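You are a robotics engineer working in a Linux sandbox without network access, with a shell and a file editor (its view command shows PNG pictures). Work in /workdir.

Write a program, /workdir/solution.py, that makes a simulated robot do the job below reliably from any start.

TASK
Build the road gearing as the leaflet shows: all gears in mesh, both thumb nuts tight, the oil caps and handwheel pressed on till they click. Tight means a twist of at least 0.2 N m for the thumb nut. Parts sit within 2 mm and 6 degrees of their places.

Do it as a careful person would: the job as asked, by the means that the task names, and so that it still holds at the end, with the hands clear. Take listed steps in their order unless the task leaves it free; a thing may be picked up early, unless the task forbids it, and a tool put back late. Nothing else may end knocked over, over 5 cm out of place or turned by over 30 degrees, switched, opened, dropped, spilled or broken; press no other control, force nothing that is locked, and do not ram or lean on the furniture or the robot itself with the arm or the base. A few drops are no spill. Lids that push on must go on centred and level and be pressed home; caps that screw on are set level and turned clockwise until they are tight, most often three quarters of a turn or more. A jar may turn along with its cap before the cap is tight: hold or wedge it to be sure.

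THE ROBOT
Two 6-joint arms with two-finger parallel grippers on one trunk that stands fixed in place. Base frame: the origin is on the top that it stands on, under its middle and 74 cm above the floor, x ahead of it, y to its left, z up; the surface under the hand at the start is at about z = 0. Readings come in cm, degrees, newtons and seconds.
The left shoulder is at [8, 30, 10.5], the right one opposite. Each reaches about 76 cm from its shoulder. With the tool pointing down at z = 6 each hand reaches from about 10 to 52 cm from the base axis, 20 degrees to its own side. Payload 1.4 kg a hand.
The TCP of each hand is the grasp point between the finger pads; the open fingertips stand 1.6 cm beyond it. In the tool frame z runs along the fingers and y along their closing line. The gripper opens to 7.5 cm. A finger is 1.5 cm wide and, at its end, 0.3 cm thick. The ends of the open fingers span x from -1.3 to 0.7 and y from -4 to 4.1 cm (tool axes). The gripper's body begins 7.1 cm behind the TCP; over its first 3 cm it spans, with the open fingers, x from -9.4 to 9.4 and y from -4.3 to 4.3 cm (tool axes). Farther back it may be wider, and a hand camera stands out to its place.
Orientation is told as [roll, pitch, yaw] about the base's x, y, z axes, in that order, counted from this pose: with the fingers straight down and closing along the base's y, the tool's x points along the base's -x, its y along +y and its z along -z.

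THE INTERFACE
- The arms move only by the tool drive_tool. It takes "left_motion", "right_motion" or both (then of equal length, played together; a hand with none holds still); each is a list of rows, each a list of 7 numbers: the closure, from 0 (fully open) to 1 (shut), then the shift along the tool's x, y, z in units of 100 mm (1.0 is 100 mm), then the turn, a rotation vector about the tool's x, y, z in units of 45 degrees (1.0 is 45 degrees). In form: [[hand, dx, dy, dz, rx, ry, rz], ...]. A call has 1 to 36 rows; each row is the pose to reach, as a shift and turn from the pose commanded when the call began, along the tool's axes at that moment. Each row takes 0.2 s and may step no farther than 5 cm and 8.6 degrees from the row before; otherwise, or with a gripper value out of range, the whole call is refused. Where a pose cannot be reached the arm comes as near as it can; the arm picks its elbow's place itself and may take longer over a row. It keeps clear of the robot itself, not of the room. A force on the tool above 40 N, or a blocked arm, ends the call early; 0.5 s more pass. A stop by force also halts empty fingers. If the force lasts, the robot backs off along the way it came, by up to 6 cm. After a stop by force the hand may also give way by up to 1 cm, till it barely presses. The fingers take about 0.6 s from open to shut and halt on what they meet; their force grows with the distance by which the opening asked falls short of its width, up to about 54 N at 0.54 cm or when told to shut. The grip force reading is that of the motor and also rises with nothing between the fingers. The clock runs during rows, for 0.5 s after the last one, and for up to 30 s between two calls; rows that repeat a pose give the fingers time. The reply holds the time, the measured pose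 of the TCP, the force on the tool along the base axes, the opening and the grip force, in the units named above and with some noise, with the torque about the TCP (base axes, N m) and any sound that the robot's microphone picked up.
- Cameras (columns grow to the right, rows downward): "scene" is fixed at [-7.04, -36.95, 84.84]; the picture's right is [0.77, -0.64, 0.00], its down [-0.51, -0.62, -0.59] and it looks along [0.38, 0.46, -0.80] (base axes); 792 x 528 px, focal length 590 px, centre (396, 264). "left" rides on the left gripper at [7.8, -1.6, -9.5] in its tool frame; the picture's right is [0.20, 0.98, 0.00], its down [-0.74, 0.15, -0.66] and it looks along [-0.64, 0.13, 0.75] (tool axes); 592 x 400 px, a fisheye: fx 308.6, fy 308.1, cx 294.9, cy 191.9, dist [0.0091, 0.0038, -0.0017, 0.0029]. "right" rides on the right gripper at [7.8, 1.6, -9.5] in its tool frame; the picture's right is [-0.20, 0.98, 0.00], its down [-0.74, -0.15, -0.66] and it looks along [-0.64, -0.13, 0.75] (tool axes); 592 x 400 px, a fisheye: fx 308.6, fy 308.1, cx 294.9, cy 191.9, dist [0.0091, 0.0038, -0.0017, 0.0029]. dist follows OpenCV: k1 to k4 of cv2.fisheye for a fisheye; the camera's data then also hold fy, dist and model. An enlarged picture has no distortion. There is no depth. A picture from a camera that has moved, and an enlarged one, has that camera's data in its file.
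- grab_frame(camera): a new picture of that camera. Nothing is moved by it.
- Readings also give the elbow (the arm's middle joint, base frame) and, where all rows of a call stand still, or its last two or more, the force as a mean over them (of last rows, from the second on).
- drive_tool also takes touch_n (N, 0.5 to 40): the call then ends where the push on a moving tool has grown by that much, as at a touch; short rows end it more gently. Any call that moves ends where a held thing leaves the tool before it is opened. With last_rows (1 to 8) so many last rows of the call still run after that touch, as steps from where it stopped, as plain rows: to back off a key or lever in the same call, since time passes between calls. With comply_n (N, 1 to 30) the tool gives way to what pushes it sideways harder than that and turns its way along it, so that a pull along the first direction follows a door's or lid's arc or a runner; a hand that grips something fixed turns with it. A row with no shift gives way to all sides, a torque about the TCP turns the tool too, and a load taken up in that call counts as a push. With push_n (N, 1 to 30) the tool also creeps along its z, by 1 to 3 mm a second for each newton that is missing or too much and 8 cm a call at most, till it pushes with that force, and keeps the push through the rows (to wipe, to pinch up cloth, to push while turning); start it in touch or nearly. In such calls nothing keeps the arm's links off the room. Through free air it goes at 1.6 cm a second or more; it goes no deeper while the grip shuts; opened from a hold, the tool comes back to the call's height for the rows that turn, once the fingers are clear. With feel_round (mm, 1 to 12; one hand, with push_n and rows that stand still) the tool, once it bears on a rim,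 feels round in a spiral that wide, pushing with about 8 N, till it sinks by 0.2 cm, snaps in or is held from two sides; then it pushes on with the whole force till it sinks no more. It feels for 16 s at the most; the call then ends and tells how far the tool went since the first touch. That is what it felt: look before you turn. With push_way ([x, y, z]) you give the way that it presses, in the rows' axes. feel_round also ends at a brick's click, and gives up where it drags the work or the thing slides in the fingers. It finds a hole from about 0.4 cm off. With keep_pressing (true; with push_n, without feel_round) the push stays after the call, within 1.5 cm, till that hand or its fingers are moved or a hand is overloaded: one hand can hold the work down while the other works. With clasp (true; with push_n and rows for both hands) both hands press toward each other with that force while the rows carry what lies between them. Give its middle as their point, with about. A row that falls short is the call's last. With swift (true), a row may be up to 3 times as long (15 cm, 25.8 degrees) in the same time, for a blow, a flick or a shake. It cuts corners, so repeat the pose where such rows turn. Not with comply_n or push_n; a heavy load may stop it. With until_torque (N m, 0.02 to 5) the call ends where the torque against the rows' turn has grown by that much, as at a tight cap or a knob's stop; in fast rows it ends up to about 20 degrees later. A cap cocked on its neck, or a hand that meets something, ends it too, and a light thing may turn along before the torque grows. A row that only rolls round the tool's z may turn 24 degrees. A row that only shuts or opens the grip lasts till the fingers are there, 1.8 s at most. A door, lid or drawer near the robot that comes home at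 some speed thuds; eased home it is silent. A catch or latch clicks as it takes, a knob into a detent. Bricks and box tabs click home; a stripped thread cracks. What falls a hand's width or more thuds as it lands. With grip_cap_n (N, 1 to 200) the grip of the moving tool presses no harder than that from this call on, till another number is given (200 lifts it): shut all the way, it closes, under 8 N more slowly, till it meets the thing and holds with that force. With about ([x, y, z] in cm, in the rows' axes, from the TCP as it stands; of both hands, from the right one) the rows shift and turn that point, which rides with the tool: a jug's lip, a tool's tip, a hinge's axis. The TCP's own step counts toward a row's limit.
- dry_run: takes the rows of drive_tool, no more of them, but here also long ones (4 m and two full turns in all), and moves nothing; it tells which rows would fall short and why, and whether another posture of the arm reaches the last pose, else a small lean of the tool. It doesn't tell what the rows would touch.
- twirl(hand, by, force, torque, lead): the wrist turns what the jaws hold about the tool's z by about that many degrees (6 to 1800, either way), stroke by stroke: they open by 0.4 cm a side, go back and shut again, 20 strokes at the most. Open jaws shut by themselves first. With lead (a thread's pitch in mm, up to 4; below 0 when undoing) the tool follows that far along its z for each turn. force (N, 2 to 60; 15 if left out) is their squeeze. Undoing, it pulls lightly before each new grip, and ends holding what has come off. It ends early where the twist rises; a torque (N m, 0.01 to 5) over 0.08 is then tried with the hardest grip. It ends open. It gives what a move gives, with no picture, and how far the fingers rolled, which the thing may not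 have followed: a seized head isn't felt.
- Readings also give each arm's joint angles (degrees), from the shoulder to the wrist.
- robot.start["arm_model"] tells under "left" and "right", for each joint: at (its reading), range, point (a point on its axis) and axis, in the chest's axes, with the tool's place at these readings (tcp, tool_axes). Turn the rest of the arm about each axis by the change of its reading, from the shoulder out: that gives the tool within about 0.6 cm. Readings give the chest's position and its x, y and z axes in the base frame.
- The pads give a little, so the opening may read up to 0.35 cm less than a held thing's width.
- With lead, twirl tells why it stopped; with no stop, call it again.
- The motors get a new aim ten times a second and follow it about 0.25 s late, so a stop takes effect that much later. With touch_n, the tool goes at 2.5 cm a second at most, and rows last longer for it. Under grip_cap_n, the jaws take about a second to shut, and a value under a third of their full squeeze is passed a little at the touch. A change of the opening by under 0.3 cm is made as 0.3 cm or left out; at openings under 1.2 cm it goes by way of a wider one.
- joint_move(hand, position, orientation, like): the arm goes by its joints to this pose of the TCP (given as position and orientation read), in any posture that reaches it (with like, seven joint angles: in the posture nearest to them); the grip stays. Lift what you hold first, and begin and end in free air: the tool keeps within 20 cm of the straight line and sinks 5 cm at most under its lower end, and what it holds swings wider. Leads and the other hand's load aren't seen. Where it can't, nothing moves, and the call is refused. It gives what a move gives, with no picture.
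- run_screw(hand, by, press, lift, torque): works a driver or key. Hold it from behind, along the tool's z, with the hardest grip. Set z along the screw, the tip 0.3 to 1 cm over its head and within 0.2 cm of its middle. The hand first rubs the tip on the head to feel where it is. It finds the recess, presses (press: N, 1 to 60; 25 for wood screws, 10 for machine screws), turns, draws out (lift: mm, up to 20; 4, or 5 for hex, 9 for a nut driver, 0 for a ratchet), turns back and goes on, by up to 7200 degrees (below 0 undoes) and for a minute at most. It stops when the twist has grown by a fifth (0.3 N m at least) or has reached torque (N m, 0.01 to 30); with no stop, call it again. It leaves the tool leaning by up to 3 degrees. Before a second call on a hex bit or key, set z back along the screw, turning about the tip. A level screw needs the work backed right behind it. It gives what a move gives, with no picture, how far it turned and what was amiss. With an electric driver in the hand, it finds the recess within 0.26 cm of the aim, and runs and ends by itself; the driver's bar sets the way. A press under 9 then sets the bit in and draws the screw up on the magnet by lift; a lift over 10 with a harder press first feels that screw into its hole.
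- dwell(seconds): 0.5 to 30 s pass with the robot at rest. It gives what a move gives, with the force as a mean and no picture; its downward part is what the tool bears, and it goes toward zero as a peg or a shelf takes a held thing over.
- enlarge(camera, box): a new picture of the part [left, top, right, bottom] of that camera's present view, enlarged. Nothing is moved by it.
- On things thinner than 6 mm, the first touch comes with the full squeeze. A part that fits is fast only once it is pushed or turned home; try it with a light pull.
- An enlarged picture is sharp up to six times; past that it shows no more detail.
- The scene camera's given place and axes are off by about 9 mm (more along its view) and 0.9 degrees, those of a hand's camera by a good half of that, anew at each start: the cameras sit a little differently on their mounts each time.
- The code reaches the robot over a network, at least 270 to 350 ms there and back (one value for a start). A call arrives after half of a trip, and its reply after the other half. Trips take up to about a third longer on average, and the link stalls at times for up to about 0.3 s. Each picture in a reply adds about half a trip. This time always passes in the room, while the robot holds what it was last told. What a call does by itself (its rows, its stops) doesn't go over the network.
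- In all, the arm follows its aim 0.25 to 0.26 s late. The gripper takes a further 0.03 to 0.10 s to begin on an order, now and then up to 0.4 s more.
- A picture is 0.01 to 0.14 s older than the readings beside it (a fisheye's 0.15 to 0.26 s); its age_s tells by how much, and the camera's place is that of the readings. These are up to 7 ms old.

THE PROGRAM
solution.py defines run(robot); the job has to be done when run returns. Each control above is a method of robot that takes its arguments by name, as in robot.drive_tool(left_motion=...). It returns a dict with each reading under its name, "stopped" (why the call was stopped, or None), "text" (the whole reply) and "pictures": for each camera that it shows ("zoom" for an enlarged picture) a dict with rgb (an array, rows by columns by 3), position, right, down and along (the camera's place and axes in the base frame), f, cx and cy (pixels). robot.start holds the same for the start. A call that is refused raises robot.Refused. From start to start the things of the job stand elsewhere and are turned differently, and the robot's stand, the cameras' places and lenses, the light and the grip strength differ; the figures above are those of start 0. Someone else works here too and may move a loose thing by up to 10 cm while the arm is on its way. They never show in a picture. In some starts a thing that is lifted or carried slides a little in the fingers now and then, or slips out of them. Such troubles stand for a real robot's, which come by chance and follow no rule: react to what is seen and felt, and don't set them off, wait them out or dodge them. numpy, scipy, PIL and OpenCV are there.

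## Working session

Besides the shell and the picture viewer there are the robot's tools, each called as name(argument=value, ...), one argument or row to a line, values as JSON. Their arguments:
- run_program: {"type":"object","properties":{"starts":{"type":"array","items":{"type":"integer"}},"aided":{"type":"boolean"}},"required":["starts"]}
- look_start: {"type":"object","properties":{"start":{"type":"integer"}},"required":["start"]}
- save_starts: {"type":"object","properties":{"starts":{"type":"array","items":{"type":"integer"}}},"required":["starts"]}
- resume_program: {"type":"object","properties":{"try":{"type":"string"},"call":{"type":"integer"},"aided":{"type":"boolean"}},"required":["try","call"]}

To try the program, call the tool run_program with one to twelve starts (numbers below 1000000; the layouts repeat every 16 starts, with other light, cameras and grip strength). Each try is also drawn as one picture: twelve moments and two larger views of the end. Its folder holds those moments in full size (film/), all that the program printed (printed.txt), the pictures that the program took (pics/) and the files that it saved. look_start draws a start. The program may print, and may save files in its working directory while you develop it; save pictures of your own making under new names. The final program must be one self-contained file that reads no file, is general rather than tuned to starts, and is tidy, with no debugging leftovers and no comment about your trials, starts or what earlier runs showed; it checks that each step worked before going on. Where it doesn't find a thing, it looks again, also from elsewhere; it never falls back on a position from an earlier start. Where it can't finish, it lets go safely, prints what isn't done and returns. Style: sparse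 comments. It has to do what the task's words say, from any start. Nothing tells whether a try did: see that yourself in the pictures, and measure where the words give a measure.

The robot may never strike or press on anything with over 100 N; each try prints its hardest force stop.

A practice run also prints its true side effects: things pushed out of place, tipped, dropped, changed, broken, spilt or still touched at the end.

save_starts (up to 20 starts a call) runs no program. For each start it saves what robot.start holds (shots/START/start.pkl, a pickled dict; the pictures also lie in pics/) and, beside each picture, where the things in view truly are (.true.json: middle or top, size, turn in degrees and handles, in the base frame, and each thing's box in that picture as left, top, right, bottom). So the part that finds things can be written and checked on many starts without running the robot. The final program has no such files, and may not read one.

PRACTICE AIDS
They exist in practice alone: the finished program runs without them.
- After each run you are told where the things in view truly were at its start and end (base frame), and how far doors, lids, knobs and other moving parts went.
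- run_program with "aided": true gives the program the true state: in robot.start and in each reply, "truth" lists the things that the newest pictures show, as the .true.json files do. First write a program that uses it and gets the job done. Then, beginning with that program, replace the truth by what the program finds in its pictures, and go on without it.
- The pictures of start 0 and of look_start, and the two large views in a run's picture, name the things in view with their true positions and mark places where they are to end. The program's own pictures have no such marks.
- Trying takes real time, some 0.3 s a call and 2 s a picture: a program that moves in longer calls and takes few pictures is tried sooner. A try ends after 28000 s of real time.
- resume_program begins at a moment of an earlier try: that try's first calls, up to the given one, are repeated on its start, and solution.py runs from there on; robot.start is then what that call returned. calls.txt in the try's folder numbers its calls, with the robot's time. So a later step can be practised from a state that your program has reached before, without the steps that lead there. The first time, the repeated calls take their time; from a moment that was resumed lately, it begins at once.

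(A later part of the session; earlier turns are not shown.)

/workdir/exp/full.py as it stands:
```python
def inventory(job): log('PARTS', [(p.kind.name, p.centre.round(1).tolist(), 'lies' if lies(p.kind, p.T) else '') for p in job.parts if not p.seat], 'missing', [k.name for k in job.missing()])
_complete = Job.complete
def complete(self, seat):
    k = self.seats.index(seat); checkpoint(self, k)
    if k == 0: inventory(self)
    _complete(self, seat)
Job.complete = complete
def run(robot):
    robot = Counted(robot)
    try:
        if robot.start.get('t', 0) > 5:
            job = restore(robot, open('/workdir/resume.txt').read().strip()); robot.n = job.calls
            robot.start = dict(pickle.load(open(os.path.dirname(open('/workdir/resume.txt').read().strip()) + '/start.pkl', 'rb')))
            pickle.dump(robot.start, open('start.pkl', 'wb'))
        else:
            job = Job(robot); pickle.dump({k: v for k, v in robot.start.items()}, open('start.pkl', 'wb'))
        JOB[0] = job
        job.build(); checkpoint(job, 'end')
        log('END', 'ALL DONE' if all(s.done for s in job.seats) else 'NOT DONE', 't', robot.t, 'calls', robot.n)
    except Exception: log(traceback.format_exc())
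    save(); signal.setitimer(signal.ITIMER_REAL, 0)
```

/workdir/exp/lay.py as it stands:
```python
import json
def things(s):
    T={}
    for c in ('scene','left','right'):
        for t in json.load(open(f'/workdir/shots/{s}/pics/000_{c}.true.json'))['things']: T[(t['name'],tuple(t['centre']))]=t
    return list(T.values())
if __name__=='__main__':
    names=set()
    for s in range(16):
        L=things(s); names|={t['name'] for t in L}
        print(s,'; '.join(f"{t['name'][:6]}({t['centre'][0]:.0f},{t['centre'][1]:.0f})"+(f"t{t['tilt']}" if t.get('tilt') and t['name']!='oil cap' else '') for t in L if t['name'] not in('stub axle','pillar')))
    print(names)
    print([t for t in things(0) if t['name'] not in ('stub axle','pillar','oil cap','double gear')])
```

```bash
cd /workdir && cat src/70_job.py
```

```text
# ---------------------------------------------------------------- the job

THREAD_START, THREAD_LEAD, TIGHT = 9.3, 0.125, 0.3
FINGERTIP = np.array([0.03, 0.0, TIP])


def leaflet_seats():
    """The seats in the leaflet's order."""
    return ([Seat(PINION, BUSH_Y[0], 2.06, 3.6)] + [Seat(AXLE, y, 2.0, 3.6) for y in BUSH_Y[1:]]
            + [Seat(SHORT, BUSH_Y[2], 3.6, 8.5), Seat(TALL, BUSH_Y[3], 3.6, 8.5)]
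            + [Seat(kind, y, z, 8.5) for kind, y, z in zip((DOUBLE, DOUBLE, FINAL), BUSH_Y[1:], (3.6, 4.6, 5.6))]
            + [Seat(PILLAR, y, 2.6, STUD_TOP) for y in STUD_Y] + [Seat(BRIDGE, 0.0, 7.8, 10.15)]
            + [Seat(NUT, y, THREAD_START, STUD_TOP) for y in STUD_Y]
            + [Seat(WHEEL, BUSH_Y[0], 9.3, 10.2)] + [Seat(CAP, y, 8.73, 9.28) for y in BUSH_Y[1:]])


def about_seat(seat, G, turn, z):
    """Tool poses for the grasp G on a seat's part, turned and at the height z."""
    return pose(spin(EZ, turn), np.multiply.outer(z, EZ) + seat.y * EY) @ G


class Job(Hands):
    """Builds the gearing seat by seat."""

    def __init__(self, robot):
        super().__init__(robot)
        self.seats, self.tooth = leaflet_seats(), 0.0

    def loose(self, kind):
        return [p for p in self.parts if p.kind is kind and not p.seat]

    def laden(self):
        return next((arm for arm in self.arms if arm.load), None)

    def complete(self, seat):
        troubles = 0
        for _ in range(40):
            try:
                if self.laden():
                    self.put_away(self.laden())
                elif seat.part is None:
                    self.advance(seat)
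                elif seat.kind is NUT:
                    self.screw(seat)
                elif seat.kind in (WHEEL, CAP):
                    self.press(seat)
                else:
                    seat.done = True
            except (Trouble, ValueError, self.robot.Refused) as why:
                log('TROUBLE', why, '' if isinstance(why, Trouble) else traceback.format_exc())
                troubles += 3 if seat.kind in self.missing() and 'found' in str(why) else 1
                self.recover(seat)
                if troubles >= 12:
                    raise Trouble(str(why)) from why
            if seat.done:
                for arm in self.arms:
                    arm.shunned, arm.caution = [], CAUTION
                return
        raise Trouble(f'the {seat.kind.name} could not be brought to its place')

    def advance(self, seat):
        """Makes one move toward filling a seat."""
        kind, parts = seat.kind, self.loose(seat.kind)
        unsure = [p for p in parts if lies(kind, p.T) and not p.sure]
        if not parts and kind not in self.missing():
            for double in self.loose(RIVAL[kind]):
                if not self.loose(kind):
                    double.sure = False
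                    self.inspect(double)
        elif not parts:
            self.search(kind)
            if kind in self.missing():
                raise Trouble(f'the {kind.name} is not to be found')
        elif unsure:
            self.inspect(unsure[0])
        else:
            plan = self.plan(parts, seat)
            if plan is None:
                self.forget(parts[0])
                raise Trouble(f'there is no way to take the {kind.name}')
            log('MOUNT' if plan.seat else 'RELAY', plan.part.kind.name, seat.y, plan.arm.name, 'cost', plan.cost, 'from', plan.part.centre, 'to', plan.goal[:3, 3], 'slant', np.arccos(-np.array([plan.pick[2, 2], plan.place[2, 2]]).clip(-1, 1)) / DEG, 't', self.robot.t)
            if not self.fetch(plan):
                return
            if plan.seat:
                self.insert(plan)
            else:
                self.set_down(plan.arm, plan.goal, plan.place)

    def insert(self, plan):
        """Puts the load into its seat."""
        arm, part, seat, like = plan.arm, plan.part, plan.seat, plan.place
        kind, up = seat.kind, seat.entry - seat.z
        points = [[0, y, 0] for y in STUD_Y] if kind is BRIDGE else [[0, 0, 0]]
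        mate = (12 * (-np.pi / 2 - self.tooth) - np.pi) / 28 + np.pi / 2 if kind in (DOUBLE, FINAL) else None
        if kind is NUT:
            G = inv(seat.T) @ like
            start, end = self.stroke(arm, seat, G, (0.0, up + 1.5))
            like = about_seat(seat, G, start, seat.z)
        self.go(arm, arm.inverse(shifted(like, (up + 1.5) * EZ)))
        arm.clicked = False
        for attempt in range(10 if slanted(like) else 5):
            self.sight(arm)
            made_out = self.study_hold(arm)
            T = self.aimed(arm, seat.T, like, mate)
            if not made_out or not room(arm, arm.inverse(T)[None], self.solid(), arm.gap)[0] > -0.35:
                raise Trouble(f'the {kind.name} has shifted too far in the fingers')
            if slanted(like) and attempt > 1:
                T = shifted(T, 0.06 * attempt ** 0.5 * ring(2.4 * attempt))
            if self.line_up(arm, shifted(T, (up + 0.35) * EZ), apply(arm.hold, points)):
                if self.start_thread(arm, seat, T, start - end, attempt) if kind is NUT else self.engage(arm, seat, T, attempt):
                    break
            arm.move(shifted(T, max(up + 0.9, (arm.T - T)[2, 3] + 0.5) * EZ), pace=1.0, learn=0)
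        else:
            raise Trouble(f'the {kind.name} does not go on')
        self.let_go(arm, seat.T @ pose(spin(EZ, heading((arm.T @ arm.hold)[:3, 0]))), up + 1.5)
        self.confirm(arm, seat, part)
        seat.done = arm.clicked and kind in (WHEEL, CAP)

    def engage(self, arm, seat, T, attempt):
        """Lowers the load into its seat, wiggling it where it catches. True if it got there."""
        up = seat.entry - seat.z
        within = min(0.67 * up, 0.42)
        if slanted(T):
            off = self.peck(arm, shifted(T, up * EZ))
            if off[2] > -min(0.3 * up, 0.45) or norm(off[:2]) > 0.4:
                return False
            T = shifted(T, off * [1, 1, 0])
        left = self.lower(arm, T, within)
        for radius in (0.25 + 0.05 * attempt, 0.35 + 0.05 * attempt):
            if within < left < up + 0.5:
                self.wiggle(arm, shifted(T, (left - 0.35) * EZ), radius)
                left = self.lower(arm, T, within)
        if left <= within and up < 2:
            # The hand may also have sunk because the part gave way in the fingers.
            self.study_hold(arm)
            off = (arm.T @ arm.hold - seat.T)[:3, 3]
            return norm(off[:2]) < 0.5 and off[2] < within + 0.35
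        return left <= within

    def peck(self, arm, T):
        """Pushes the load plumb down at T, where a slanted hand would else slide off. Gives how far from there it ends."""
        arm.sink(shifted(T, -0.2 * EZ), 0.25, learn=0)
        log('  touch', ((arm.T - T) @ arm.hold)[:3, 3], arm.get('contact_force'))
        arm.lean(arm.read_joints(arm.command), arm.hold[:3, 3], np.minimum(np.arange(1, 9) * 0.45, 2.7))
        log('  peck', ((arm.T - T) @ arm.hold)[:3, 3], arm.get('contact_force'))
        return ((arm.T - T) @ arm.hold)[:3, 3]

    def confirm(self, arm, seat, part):
        """Looks whether a part sits in its seat. One that doesn't counts as loose again."""
        kind, seat.part, part.seat = seat.kind, None, None
        for again in (False, True):
            if again:
                arm = self.stand_over(part.centre, 24 if kind is BRIDGE else 16, shun=(arm.T @ arm.mount())[:3, 3])
            self.open_wide(arm)
            self.sight(arm)
            view = self.close_view(arm, kind, part.T, 1.5)
            blocked = self.blocker(view, part)
            fit = locate(view, kind, part.T, [0.2, 0.2, 1.0 if again else 0.6, 0, 0, 0], [0.08, 0.08, 0.5, 0.04, 0.04, 0.003], blocked)
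            off, tilt = fit.T[:3, 3] - seat.T[:3, 3], angle_between(fit.T[:3, 2], EZ)
            note('placed', view, kind, fit)
            log('  placed', off, 'tilt', tilt / DEG, fit.score)
            if fit.score > kind.likely and norm(off[:2]) < 0.35 and (-0.9 if kind is NUT else -0.4) < off[2] < 0.35 and tilt * max(kind.extent, 4) < 0.45:
                break
        else:
            if fit.score <= kind.likely and kind.extent < 2:
                fit = locate(view, kind, part.T, [0.6, 0.6, 0.8, 0.45, 0.45, 0], [0.4, 0.4, 0.6, 0.3, 0.3, 0.003], blocked, effort=5000)
                note('cocked', view, kind, fit)
            part.T, part.sure = fit.T, False
            if fit.score <= kind.likely:
                self.forget(part)
            raise Trouble(f'the {kind.name} is not in its place')
        seat.part, part.seat = part, seat
        part.T = seat.T if kind is BRIDGE else seat.T @ pose(spin(EZ, heading(fit.T[:3, 0])), (kind is NUT) * off[2] * EZ)
        if kind in (PINION, DOUBLE):
            self.tooth = heading(fit.T[:3, 0]) + (tooth_phase(view, fit.T, kind, kind.wheels[1], blocked)[0] if kind is DOUBLE else 0)
        return arm, fit.T

    def stroke(self, arm, seat, G, lifts):
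        """The turns between which an arm can go farthest round a nut with the grasp G, clockwise."""
        turns = around(72)
        poses = about_seat(seat, G, turns, np.full(72, seat.z - 0.7 * (seat.part is not None)))
        free = reach_costs(arm, poses, self.solid(seat.part), np.full(72, 3.7), lifts) < np.inf
        steady = np.abs(np.diff(arm.inverse(poses), axis=0, append=arm.inverse(poses[:1]))).max(1) < 20 * DEG
        runs = [np.cumprod(np.roll(free & np.roll(free, -1) & steady, -k)).sum() for k in range(72)]
        if not max(runs):
            raise Trouble(f'the {arm.name} hand cannot turn the {seat.kind.name}')
        return turns[np.argmax(runs)] + min(max(runs), 48) * turns[1], turns[np.argmax(runs)]

    def start_thread(self, arm, seat, T, by, attempt):
        """Sets the nut on its stud and turns it. True if the thread then holds against a light pull."""
        G = inv(seat.T) @ T
        self.lower(arm, T, 0.0, (5,))
        if attempt:
            self.wiggle(arm, shifted(arm.T, -0.3 * EZ), 0.15 + 0.05 * attempt)
        z = (arm.T @ arm.hold)[2, 3]
        arm.trace(about_seat(seat, G, np.linspace(0, -by, 100), np.full(100, min(z, seat.z + 0.1) - 0.3)), pace=2, learn=0, rest=2)
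        before = arm.T
        arm.move(shifted(before, 0.8 * EZ), pace=0.4, learn=0, rest=2)
        risen = (arm.T - before)[2, 3]
        log('  thread', z, (before @ arm.hold)[:3, 3] - seat.T[:3, 3], 'risen', risen, arm.get('contact_force'))
        if risen < 0.3:
            arm.move(before, pace=0.4, learn=0)
        else:
            arm.trace(about_seat(seat, G, np.linspace(-by, 0, 100), np.full(100, seat.entry + 0.8)), pace=2)
        return risen < 0.3

    def screw(self, seat):
        """Runs a nut down its stud stroke by stroke, and tightens it."""
        part, grasps, options = seat.part, grasps_of(NUT), []
        for arm, k in itertools.product(self.arms, np.flatnonzero((np.abs(grasps.pitch) <= 24) & (grasps.cost == 0))):
            with contextlib.suppress(Trouble):
                start, end = self.stroke(arm, seat, grasps.G[k], (0.0, 0.7, 3.5))
                options.append((start - end - abs(grasps.pitch[k]) * 2 * DEG, arm, grasps.G[k], start, end))
        if not options:
            raise Trouble('no hand can turn the thumb nut')
        _, arm, G, start, end = max(options, key=lambda o: o[0])
        log('SCREW', arm.name, (start - end) / DEG, 'slant', np.arccos(min(-G[2, 2], 1)) / DEG, 't', self.robot.t)
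        arm.opening = 3.7
        self.go(arm, arm.inverse(about_seat(seat, G, (start + end) / 2, part.T[2, 3] + 2.8)))
        self.sight(arm)
        z, middle, tight = part.T[2, 3], (start + end) / 2, False

        def swing(to, pace=2, sunk=0.0, **options):
            """Turns the tool about the stud. Gives why it stopped, if it did, and the turn that it has then."""
            def turn():
                return middle + wrap(heading((arm.T @ inv(G))[:3, 0]) - middle)
            return arm.trace(about_seat(seat, G, np.linspace(turn(), to, 100), np.full(100, z - sunk)), pace, **options), turn()
        arm.move(about_seat(seat, G, middle, z), pace=1.0, touch_n=8)
        for _ in range(int(12 * 2 * np.pi / (start - end))):
            swing(start)
            arm.grip(0, 30)
            if abs(arm.gap - NUT.width(1)) > 0.4:
                break
            stopped, turn = swing(end, sunk=0.15, learn=0, until_torque=0.15, rest=2)
            z = max(z - THREAD_LEAD * (start - turn) / (2 * np.pi), 8.6)
            log('  stroke', (start - turn) / DEG, z, (arm.T @ inv(G))[:3, 3] - [0, seat.y, 0], 'F', arm.get('contact_force'), 'M', arm.get('moment'))
            arm.grip(3.7)
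            if stopped:
                swing(middle + 15 * DEG)
                tight = self.tighten(arm, about_seat(seat, G, middle + 15 * DEG, z), seat)
            if tight:
                break
        arm.grip(3.7)
        arm.lift(3.0)
        part.T = pose(p=[0, seat.y, z])
        self.confirm(arm, seat, part)
        seat.done = tight and part.T[2, 3] < 8.85

    def tighten(self, arm, T, seat):
        """Twists a nut with the hardest grip from the tool pose T on. True if it takes the torque of a tight one."""
        def swing(a, b, **options):
            arm.trace(turned(T, seat.y * EY, EZ, -np.linspace(a, b, 30) * DEG), 0.3, learn=0, **options)
        arm.grip(0, 200)
        peak = 0.0
        for turn in range(4, 36, 4):
            swing(turn - 4, turn, rest=3)
            peak = max(peak, arm.get('moment')[2])
            log('  tighten', arm.get('moment'), arm.get('finger_force'))
            if peak > TIGHT + 0.07:
                break
        swing(turn, turn - 2)
        arm.grip(3.7)
        return peak > TIGHT

    def press(self, seat):
        """Pushes a part home with the fingertips, harder and harder till it clicks."""
        part, options = seat.part, []
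        A = grid(around(24), np.arange(-12, 13, 6) * DEG, np.array([-8, 0, 8]) * DEG)
        R = spin(EZ, A[:, 0]) @ spin(EY, A[:, 1]) @ spin(EX, A[:, 2]) @ DOWN
        poses = pose(R, apply(seat.T, seat.kind.height * EZ) - R @ FINGERTIP)
        for arm in self.arms:
            cost = reach_costs(arm, poses, self.solid(part), np.full(len(R), 0.5), (0.0, 2.5))
            for k in np.flatnonzero(cost < np.inf):
                q = arm.inverse(poses[k])
                strain = arm.strain(q, FINGERTIP, -30 * EZ)
                if arm.slack(q + strain) > 3 * DEG:
                    options.append((cost[k] + (norm(strain) + norm(A[k, 1:]) ** 2 / (8 * DEG)) / (8 * DEG), arm, poses[k]))
        if not options:
            raise Trouble(f'no hand can press on the {seat.kind.name}')
        cost, arm, T = min(options, key=lambda o: o[0])
        log('PRESS', seat.kind.name, arm.name, cost, 't', self.robot.t)
        arm.opening = 3.0
        self.go(arm, arm.inverse(shifted(T, 2.5 * EZ)))
        self.sight(arm)
        arm.grip(0.5, 60)
        arm.approach(shifted(T, 0.5 * EZ), FINGERTIP, 0.08)
        arm.sink(shifted(T, -0.2 * EZ), 0.3, learn=0, rest=2)
        q, arm.clicked = arm.read_joints(arm.command), False
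        for force in range(4, 37, 4):
            stopped = arm.lean(q, FINGERTIP, [force - 3, force - 2, force - 1, force, force, force])
            off = apply(arm.T, FINGERTIP) - apply(T, FINGERTIP)
            log('  lean', force, off, arm.get('contact_force'), arm.clicked)
            if stopped or arm.clicked or norm(off[:2]) > 0.5:
                break
        if not stopped:
            arm.lean(q, FINGERTIP, np.linspace(force, 0, 8))
        arm.move(shifted(T, 2.5 * EZ), learn=0)
        seat.presses += force == 36
        self.confirm(arm, seat, part)
        seat.done = arm.clicked or seat.presses == 2

    def recover(self, seat):
        """Gets the hands free and clear after a step that went wrong."""
        for arm in self.arms:
            with contextlib.suppress(Trouble, ValueError, self.robot.Refused):
                part, arm.load = arm.load, None
                if part:
                    arm.grip(0)
                    part.T = arm.T @ arm.hold
                if part and arm.gap > arm.held_gap - 0.5:
                    arm.load = part
                elif arm.opening == 0:
                    arm.grip(arm.gap + 1.2)
                self.rise(arm)
                if arm.load:
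                    continue
                if part and part.kind is seat.kind and norm(part.T[:2, 3] - seat.T[:2, 3]) < 1:
                    part.T = seat.T
                    self.confirm(arm, seat, part)
                elif part:
                    self.forget(part)

    def build(self):
        try:
            if self.cells is None:
                self.survey()
            for seat in self.seats:
                if not seat.done:
                    self.complete(seat)
        except (Trouble, ValueError, self.robot.Refused) as why:
            log('FAILED', traceback.format_exc())
            print(f'Stopped, as {why}. Not done:', ', '.join(seat.kind.name for seat in self.seats if not seat.done))
        for arm in self.arms * 3:
            with contextlib.suppress(Trouble, ValueError, self.robot.Refused):
                if arm.load:
                    self.put_away(arm)
                self.park(arm)


def run(robot):
    Job(robot).build()
```

```bash
cd /workdir && cat src/50_arm.py
```

```text
# ---------------------------------------------------------------- an arm

ERROR_SPREAD = np.array([0.02, 0.012, 0.025, 0.045, 0.045, 0.045] + [0.55] * 3 + [0.007] * 3 + [1.8, 1.8, 1.0])
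MODEL_NOISE = np.diag([0.1] * 3 + [0.25 * DEG] * 3) ** 2
LAG, CAUTION, UNREACHED = 0.2 * DEG, 0.8, 'out of reach'
STIFFNESS = 100 * np.array([80, 80, 80, 10, 10, 10.0])


class Arm:
    """One arm. Its poses are true ones in the world; error holds the joints' offsets, the camera's and the stand's."""

    def __init__(self, robot, name):
        self.robot, self.name, self.reply = robot, name, robot.start
        model = robot.start['arm_model'][name]
        self.root = pose(p=np.add([*model['point'][0][:2], model['point'][1][2]], [0, 0, robot.start['chest position'][2]]))
        span = np.array(model['range'], float)[[0, 1, 3, 4, 5, 6]] - np.array([0, 0, 0, 0, 90, 0])[:, None]
        span *= np.sign([model['axis'][0][2], 1, 1, 1, 1, 1])[:, None]
        self.low, self.high = span.min(1) * DEG, span.max(1) * DEG
        self.low[2] = max(self.low[2], BEND + 8 * DEG)
        self.first = View(robot.start['pictures'][name])
        self.lens = inv(self.reading()) @ self.first.read
        self.station = np.eye(4)
        self.error, self.spread = np.zeros(15), np.diag(ERROR_SPREAD ** 2)
        self.sightings, self.mount_seen = [], None
        self.fix = np.eye(4)
        self.command = self.reading()
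        self.opening, self.squeeze = FULL_GAP, None
        self.load = self.hold = self.held_gap = None
        self.clicked, self.shunned, self.caution, self.beside = False, [], CAUTION, Solid([])

    def get(self, key):
        return np.array(self.reply[f'{self.name}_{key}'], float)

    def reading(self):
        roll, pitch, yaw = self.get('orientation') * DEG
        return pose(spin(EZ, yaw) @ spin(EY, pitch) @ spin(EX, roll) @ DOWN, self.get('position'))

    def read_joints(self, T):
        return pose_to_joints(inv(self.root) @ T)

    @property
    def q(self):
        return self.read_joints(self.reading())

    @property
    def gap(self):
        return float(self.get('finger_gap'))

    def base(self, error=None):
        return self.station @ self.root @ pose(p=(self.error if error is None else error)[12:])

    def mount(self, error=None):
        return twist((self.error if error is None else error)[6:12]) @ self.lens

    def forward(self, q, error=None):
        return self.base(error) @ joints_to_pose(q + (self.error if error is None else error)[:6])

    def inverse(self, T):
        return pose_to_joints(inv(self.base()) @ T) - self.error[:6]

    def slack(self, q):
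        return np.nan_to_num(np.minimum(q - self.low, self.high - q).min(-1), nan=-1.0)

    @property
    def T(self):
        return self.forward(self.q) @ self.fix

    def strain(self, q, point, force):
        """How far beyond q the soft joints must aim for a point of the tool to push with that force."""
        here = apply(self.forward(q), point)
        return np.stack([(apply(self.forward(q + 1e-5 * d), point) - here) @ force for d in np.eye(6)], -1) / (1e-5 * STIFFNESS)

    def camera_misfit(self, error, q, T):
        return untwist(inv(T) @ self.forward(q, error) @ self.mount(error))

    def calibrate(self):
        q, T, root = (np.array(a) for a in zip(*self.sightings))

        def residuals(e):
            r = (root @ self.camera_misfit(e, q, T)[..., None])[..., 0]
            r = r / np.maximum(1, norm(r) / 4)[:, None] ** 0.5
            seen = [] if self.mount_seen is None else self.mount_seen[1] @ (e[6:12] - self.mount_seen[0])
            return np.concatenate([r.ravel(), e / ERROR_SPREAD, seen])
        for _ in range(3):
            r = residuals(self.error)
            J = np.stack([(residuals(self.error + 1e-5 * d) - r) / 1e-5 for d in np.eye(15)], 1)
            self.spread = np.linalg.inv(J.T @ J)
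            self.error = self.error - self.spread @ J.T @ r

    def sight_fingers(self, views):
        """Learns the camera's place from the open fingers, which stand still while the ground changes."""
        view = copy.copy(views[0])
        view.img, view.T = np.mean([v.img for v in views], 0), self.lens
        view.hidden, view.tensors = np.zeros_like(view.hidden), {}
        z = np.concatenate([np.linspace(1.35, -1.0, 16), np.linspace(-1.35, -3.5, 20)])
        edge = [np.stack([0.6 + 0 * z, FULL_GAP / 2 + finger_thickness(z + dz), z + dz], 1) for dz in (0, 0.01)]
        X = np.concatenate([edge[0], grid([0.55], FULL_GAP / 2 + np.array([0.02, 0.08, 0.14]), [TIP])])
        D = np.concatenate([unit(edge[1] - edge[0]), np.tile(-EY, (3, 1))])
        c = Contour(np.concatenate([X, X * [1, -1, 1]]), np.concatenate([D, D * [-1, 1, -1]]))
        T = search(view, np.eye(4), np.eye(4), c, [1.6, 1.6, 1.6, 0, 0, 0], 4000)
        fit = refine(view, T, np.eye(4), np.diag(2 * ERROR_SPREAD[6:12]) ** 2, lambda _: c, [3, 2, 1.5], np.eye(4), 0.5)
        if fit.support > 0.7:
            self.mount_seen = untwist(inv(fit.T)), np.linalg.cholesky(np.linalg.inv(fit.cov)).T
        return fit

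    def camera_doubt(self, q):
        T = self.forward(q) @ self.mount()
        J = np.stack([self.camera_misfit(self.error + 1e-5 * d, q, T) / 1e-5 for d in np.eye(15)], 1)
        return J @ self.spread @ J.T + MODEL_NOISE

    def picture(self, box=None):
        if box is None:
            view = View(self.robot.grab_frame(camera=self.name)['pictures'][self.name], self)
        else:
            view = View(self.robot.enlarge(camera=self.name, box=[int(round(b)) for b in box])['pictures']['zoom'], self)
        view.q = self.read_joints(view.read @ inv(self.lens))
        view.T = self.forward(view.q) @ self.fix @ self.mount()
        return view

    def zoom(self, centre, radius):
        """An enlarged picture of a ball in the world, or None where it is out of view."""
        view = self.first
        view.T = self.T @ self.mount()
        size = np.array([view.w, view.h])
        uv, half = view.project(centre), np.clip(radius * view.scale(centre), 40, view.h / 2 - 1)
        if not view.inside(uv, 3):
            return None
        uv = np.clip(uv, half, size - half)
        return self.picture([*(uv - half), *(uv + half)])

    def shade(self, view):
        """Marks as hidden what the hand and its load cover in one of its own views."""
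        tool = view.T @ inv(self.mount())
        for X in [*hand_hulls(self.gap), *(self.load.kind.solid.at(self.hold).corners() if self.load else ())]:
            view.paint(view.hidden, apply(tool, X), 0.012 * view.f[0])
        return view

    def localise(self, view):
        """Corrects the view and the arm's pose by the bed plate, if enough of it shows. Gives the doubt that is left."""
        doubt = 2 * self.camera_doubt(view.q)
        vague = np.sqrt(np.trace(doubt[3:, 3:])) > 2.1 * DEG
        believed, view.T = view.T, self.forward(view.q) @ self.mount()
        rough = find_bed(view, [0, 0], 22, yaws(3, 13, -12)) if vague else None
        fit = sight_bed(view, doubt, [40, 25, 14, 7, 4, 2.5, 2] if vague else [12, 6, 3.5, 2.5, 2], np.eye(4) if rough is None else rough)
        log('  bed', fit.count, fit.support)
        if fit.count < (200 if vague else 20) or fit.support < (0.7 if vague else 0.5 if fit.count < 50 else 0.35):
            view.T = believed
            return doubt
        if fit.count > 140 and all(np.abs(view.q - s[0]).max() > 6 * DEG for s in self.sightings):
            self.sightings.append((view.q, fit.T, np.linalg.cholesky(np.linalg.inv(MODEL_NOISE + 4 * fit.cov)).T))
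            self.calibrate()
        self.seen_at(view, fit.T)
        return 4 * fit.cov

    def seen_at(self, view, T):
        view.T, self.fix = T, inv(self.forward(view.q)) @ T @ inv(self.mount())

    def rows(self, poses):
        steps = untwist(inv(self.command) @ np.array(poses))
        wide = np.flatnonzero(norm(steps[:, 3:]) > 165 * DEG)
        return [[float(x) for x in (1 - self.opening / FULL_GAP, *(s[:3] / 10), *(s[3:] / (45 * DEG)))]
                for s in (steps[:wide[0]] if len(wide) else steps)]

    def drive(self, poses, **options):
        """Plays poses (as the robot reads them), one a row. Returns why it stopped, or None."""
        poses = list(poses)
        if self.squeeze is not None:
            options['grip_cap_n'] = self.squeeze
        while poses:
            rows = self.rows(poses[:36])
            self.reply = self.robot.drive_tool(**{f'{self.name}_motion': rows}, **options)
            self.command, poses = poses[len(rows) - 1], poses[len(rows):]
            self.clicked |= any(sound in str(self.reply.get('heard')) for sound in ('snap', 'click'))
            stopped = self.reply['stopped'] or (UNREACHED if UNREACHED in self.reply['text'] else None)
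            if stopped:
                log('  stopped:', stopped[:150], self.get('contact_force'))
                self.command = self.reading()
            if stopped == UNREACHED:
                self.caution = min(self.caution + 0.4, 2.0)
            if self.load and self.gap < self.held_gap - 0.5:
                raise Trouble(f'the {self.load.kind.name} slipped out of the fingers')
            if stopped:
                return stopped
        return None

    def play(self, path, pace=3.5, rest=1, **options):
        """Follows a dense path of joint readings, easing in and out; pace is in cm a row."""
        poses = self.root @ joints_to_pose(path)
        hops = untwist(inv(poses[:-1]) @ poses[1:])
        effort = np.maximum(norm(hops[:, :3]) / pace, norm(hops[:, 3:]) / min(7.5 * DEG, pace * 4 * DEG))
        length = np.concatenate([[0], np.cumsum(effort + 1e-9)])
        n = int(np.ceil(length[-1])) + (2 if length[-1] > 1.5 else 0)
        speed = np.minimum(np.minimum(np.arange(1, n + 1), np.arange(n, 0, -1)) / 2, 1)
        marks = np.cumsum(speed) / speed.sum() * length[-1]
        q = np.stack([np.interp(marks, length, path[:, j]) for j in range(6)], 1)
        poses = list(self.root @ joints_to_pose(q))
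        return self.drive(poses + poses[-1:] * rest, **options)

    def follow(self, path, pace, learn=0.45, **options):
        """Plays a path a little ahead of the joints' friction, and learns from where a free move comes to rest."""
        lead = LAG * np.clip(np.diff(path, axis=0) / np.abs(np.diff(path, axis=0)).max(1, initial=1e-9)[:, None] * 12, -1, 1)
        stopped = self.play(np.vstack([self.read_joints(self.command), path[1:] + lead]), pace, **options)
        if learn and not stopped:
            felt = self.root @ joints_to_pose(self.q + lead[-1])
            self.command = self.command @ twist(learn * untwist(inv(self.command) @ felt))
        return stopped

    def travel(self, stops, pace=3.5):
        """Goes by joints through the given joint readings."""
        self.fix = np.eye(4)
        stopped = self.follow(joint_path([self.q, *stops]), pace)
        if stopped:
            raise Trouble(f'the {self.name} arm was stopped: {stopped}')

    def trace(self, poses, pace=1.5, **options):
        """Goes through true poses that lie close together."""
        path = self.inverse(np.array(poses) @ inv(self.fix))
        if self.slack(path).min() < 0:
            raise Trouble(f'the {self.name} arm is at its limit')
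        return self.follow(path, pace, **options)

    def move(self, *stops, pace=1.5, **options):
        """Goes in straight lines through true poses."""
        return self.trace(line([self.T, *stops]), pace, **options)

    def lift(self, by):
        """Goes straight up, as far as the joints allow."""
        poses = shifted(self.T, np.linspace(0, by, 24)[:, None] * EZ)
        poses = poses[np.cumprod(self.slack(self.inverse(poses @ inv(self.fix))) > 0) > 0]
        if len(poses) > 1:
            self.trace(poses, 1.0, learn=0)

    def sink(self, T, pace, **options):
        """Goes plumb down to T, without righting what it is off to the side."""
        return self.trace(line([shifted(T, max((self.T - T)[2, 3], 0.1) * EZ), T]), pace, **options)

    def approach(self, T, points, within=0.06, tries=3):
        """Comes down on T till points of the tool are where they belong, with the joints lagging as they will farther down."""
        for _ in range(tries):
            stopped = self.move(shifted(T, 0.6 * EZ), learn=0) or self.sink(T, 0.5, learn=0.75)
            if stopped:
                self.shunned.append(self.inverse(T))
                raise Trouble(f'the {self.name} arm was stopped: {stopped}')
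            if np.max(norm((apply(self.T, points) - apply(T, points)) * [1, 1, 0.3])) < within:
                break

    def lean(self, q, point, forces):
        """Aims beyond the joint readings q, so that a point of the tool pushes down with these forces in turn."""
        return self.drive([self.root @ joints_to_pose(q + self.strain(q, point, -f * EZ)) for f in forces])

    def grip(self, opening, squeeze=None):
        self.opening, self.squeeze = float(np.clip(opening, 0, FULL_GAP)), squeeze or self.squeeze
        return self.drive([self.command] * 2)


def joint_path(stops, step=1.5 * DEG):
    path = [np.array(stops[:1])]
    for a, b in zip(stops, stops[1:]):
        path.append(np.linspace(a, b, int(np.abs(b - a).max() / step) + 2)[1:])
    return np.concatenate(path)


def line(stops, step=0.4):
    poses = [stops[0]]
    for a, b in zip(stops, stops[1:]):
        d = untwist(inv(a) @ b)
        poses += list(a @ twist(np.linspace(0, d, int(max(norm(d[:3]), 12 * norm(d[3:])) / step) + 2)[1:]))
    return np.array(poses)
```

```bash
cd /workdir && cat exp/t1.py; ./mk exp/full.py && timeout 500 ./py exp/t1.py 0 7 2>&1 | tail -20 | cut -c1-220
```

```text
# mock run of the whole job with vision stubbed out by the truth
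import sys,os; from mock import make
from lay import things as _things
D=f'/tmp/mk{os.getpid()}'; os.makedirs(D,exist_ok=True); os.chdir(D)
G=globals(); exec(compile(open('/workdir/solution.py').read(),'/workdir/solution.py','exec'),G)
LIMIT[0]=1e9
def locate(view,kind,T,*a,**k): return Fit(T,None,1,100,.6)
def tooth_phase(*a): return 0,1
Lookout.sight=lambda *a:None
def note(*a): pass
def checkpoint(*a): pass
def truth(s):
    L=_things(s); y0=max(t['centre'][1] for t in L if t['name']=='pillar')+21.95 if sum(t['name']=='pillar' for t in L)==2 else {5:4.4}.get(s,-.6 if s in(4,6,9,11,14,15) else 9.4)
    y0={5:4.4}.get(s,-.6 if s in(4,6,9,11,14,15) else 9.4); out=[]
    extra=pickle.load(open(f'/workdir/runs/016_start{s}/scene.pkl','rb'))['views'][0]['reply']['truth'] if os.path.exists(f'/workdir/runs/016_start{s}') else []
    for t in L+extra:
        k=KINDS_BY_NAME[t['name']]; c=np.add(t['centre'],[-25.5,-y0-.05,0])
        if k in(AXLE,PILLAR) or any(p.kind is k and norm(c-p.centre)<1.2 for p in out): continue
        if k is BRIDGE: T=pose(spin(EZ,(t['yaw']+90)*DEG),[c[0],c[1],t['foot_top_z'][0]])
        elif t['tilt']>20: T=pose(spin(EZ,t['yaw']*DEG)@spin(EY,t['tilt']*DEG),c)@pose(p=-k.middle)
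        else: T=pose(p=[c[0],c[1],t['foot_top_z'][0]])
        out.append(Part(k,T))
    return out,y0
def survey(self):
    self.parts,y0=truth(S)
    for a in self.arms: a.station=pose(p=[-25.5,-y0,0])
    B=self.block=pose(p=[7.5,-25.4,0]); self.rest=pose(p=[11,.45,0])
    self.furniture=BED+BLOCK.solid.at(B)+REST.at(self.rest)+LEAFLET.at(pose(p=[24.5,.6,0]))
    self.parts+=[Part(k,pose(p=p)) for k,f in((AXLE,BLOCK.axles),(PILLAR,BLOCK.pillars)) for p in apply(B,f)]
    if WHEEL in self.missing(): self.parts.append(Part(WHEEL,pose(p=[17,-28.9,2])))
    rng=np.random.default_rng(S)
    for _ in range(200):
        for k in self.missing():
            T=pose(p=[rng.uniform(-15,22),rng.uniform(-38,30),0])@postures(k)[k is CAP][rng.integers(len(postures(k)[k is CAP]))]
            if (self.furniture+self.things()+stand_solid(self.arms[0])+stand_solid(self.arms[1])).distance(apply(T,k.skin)).min()>1.5: self.parts.append(Part(k,T)); log('INVENTED',k.name)
    m=np.arange(-256,257)*.25; self.cells=np.stack([*np.meshgrid(m,m),np.zeros((513,513))],-1)
    self.bare=self.in_range(self.cells)&((self.furniture+self.things()).distance(self.cells+.1*EZ)>.5)
    self.set_fence(); self.mind_each_other()
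    for a in self.arms: a.travel([a.inverse(tool_pose(a.T[:3,3]+[-8,0,3],0,-5*DEG)),self.stance(a)])
Lookout.survey=survey
def search(self,kind): raise SystemExit('search '+kind.name)
Lookout.search=search
_grip=Arm.grip
def grip(self,opening,squeeze=None):
    R=self.robot.r; R.width[self.name]=0
    if opening==0: R.width[self.name]=WIDTH[0]-.1
    R.r[self.name+'_moment']=[0,0,.4*(squeeze==200)]
    return _grip(self,opening,squeeze)
Arm.grip=grip; WIDTH=[0]
_f=Hands.fetch
def fetch(self,plan): WIDTH[0]=plan.width; return _f(self,plan)
Hands.fetch=fetch
_st=Job.start_thread
def start_thread(self,*a): _st(self,*a); return True
Job.start_thread=start_thread
_tr=Arm.trace; N=[0]
def atrace(self,*a,**k):
    r=_tr(self,*a,**k)
    if 'until_torque' in k:
        N[0]+=1
        if N[0]%11==0: return 'torque'
    return r
Arm.trace=atrace
_sc=Job.screw
def screw(self,seat): WIDTH[0]=2.72; N[0]=0; _sc(self,seat)
Job.screw=screw
_lean=Arm.lean
def lean(self,q,p,f): self.clicked=max(f)>3; return _lean(self,q,p,np.multiply(f,.1 if max(f)>3 else .7))
Arm.lean=lean
_plan=Hands.plan
def plan(self,parts,seat):
    r=_plan(self,parts,seat)
    if r is None:
        Pk(open(f'/tmp/noplan_{S}.pkl','wb')).dump(self)
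        for p in parts:
            g=grasps_of(p.kind); so=self.solid(p)
            log('WHY',p.kind.name,p.centre,'axis',p.T[:3,2],'takes',[(w.arm.name,sorted(set(g.pitch[w.cost<np.inf].tolist()))) for w in self.takes(p,so)],'puts',[(a.name,sorted(set(g.pitch[way_to_hold(a,p.kind,seat.T,so,seat.entry-seat.z+1.5,.8).cost<np.inf].tolist()))) for a in self.arms])
    return r
Hands.plan=plan
_fr=find_route
def find_route(arm,goal,solid,margin=1.3):
    r=_fr(arm,goal,solid,margin)
    if r is None:
        E=np.array([arm.q,goal]); log('WHY route',arm.name,E/DEG,arm.forward(goal)[:3,3],'room',room(arm,E,solid,max(arm.gap,arm.opening),True),'own',self_room(arm,E),'slack',arm.slack(E)/DEG)
        Pk(open(f'/tmp/noroute_{S}.pkl','wb')).dump((arm,goal,solid,margin))
    return r
for S in map(int,sys.argv[1:]):
    open('log.txt','w').close(); t=time.time()
    try: run(make(G,S))
    except SystemExit as e: log('EXIT',e)
    os.system(f'cp log.txt /tmp/mock_{S}.txt'); print('== start',S,round(time.time()-t),flush=True)
    os.system("grep -E -A14 'TROUBLE.*Traceback|^Traceback|WATCHDOG' log.txt | grep -v '^  ' | head -5; echo relays $(grep -c RELAY log.txt); grep -E 'RESCUE|TROUBLE|EXIT|END|WHY' log.txt | uniq | head -5 | cut -c1-160")
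== start 0 18
relays 1
END ALL DONE t 1374.4 calls 602
== start 7 20
relays 2
END ALL DONE t 1416.8 calls 616
```

```bash
cd /workdir && (timeout 280 ./py exp/t1.py 1 2 3 4 5 6 8 2>&1 | cut -c1-200 > /tmp/m1.txt & timeout 280 ./py exp/t1.py 9 10 11 12 13 14 15 2>&1 | cut -c1-200 > /tmp/m2.txt; wait); cat /tmp/m1.txt /tmp/m2.txt | head -70
```

```text
== start 1 17
relays 1
END ALL DONE t 1406.5 calls 601
== start 2 14
relays 2
RESCUE 0.0 oil cap opening 2.8 width 2.19
END ALL DONE t 1403.4 calls 604
== start 3 14
relays 1
END ALL DONE t 1365.6 calls 592
== start 4 22
relays 3
RESCUE 0.0 oil cap opening 2.4 width 1.7
END ALL DONE t 1485.5 calls 639
== start 5 19
relays 1
RESCUE 0.0 oil cap opening 2.4 width 1.7
END ALL DONE t 1375.0 calls 590
== start 6 23
relays 4
RESCUE 0.0 oil cap opening 2.4 width 1.7
END ALL DONE t 1553.4 calls 654
== start 8 22
relays 3
RESCUE 0.0 oil cap opening 3.0 width 1.7
END ALL DONE t 1477.8 calls 630
== start 9 21
relays 2
RESCUE 0.0 oil cap opening 2.4 width 1.7
END ALL DONE t 1433.2 calls 614
== start 10 17
relays 1
RESCUE 0.3 oil cap opening 2.2 width 1.7
END ALL DONE t 1377.5 calls 595
== start 11 20
relays 3
TROUBLE the pinion shaft does not go on  ['advance:2239', 'insert:2268']
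RESCUE 0.0 oil cap opening 2.4 width 1.7
END ALL DONE t 1593.9 calls 707
== start 12 19
relays 3
END ALL DONE t 1439.4 calls 630
== start 13 20
relays 3
RESCUE 0.0 oil cap opening 2.6 width 1.7
END ALL DONE t 1470.5 calls 635
== start 14 21
relays 3
TROUBLE the pinion shaft does not go on  ['advance:2239', 'insert:2268']
RESCUE 0.0 short spacer opening 2.8 width 2
RESCUE 0.0 oil cap opening 3.0 width 1.7
END ALL DONE t 1592.1 calls 703
== start 15 20
relays 2
TROUBLE the pinion shaft does not go on  ['advance:2239', 'insert:2268']
END ALL DONE t 1592.5 calls 701
```

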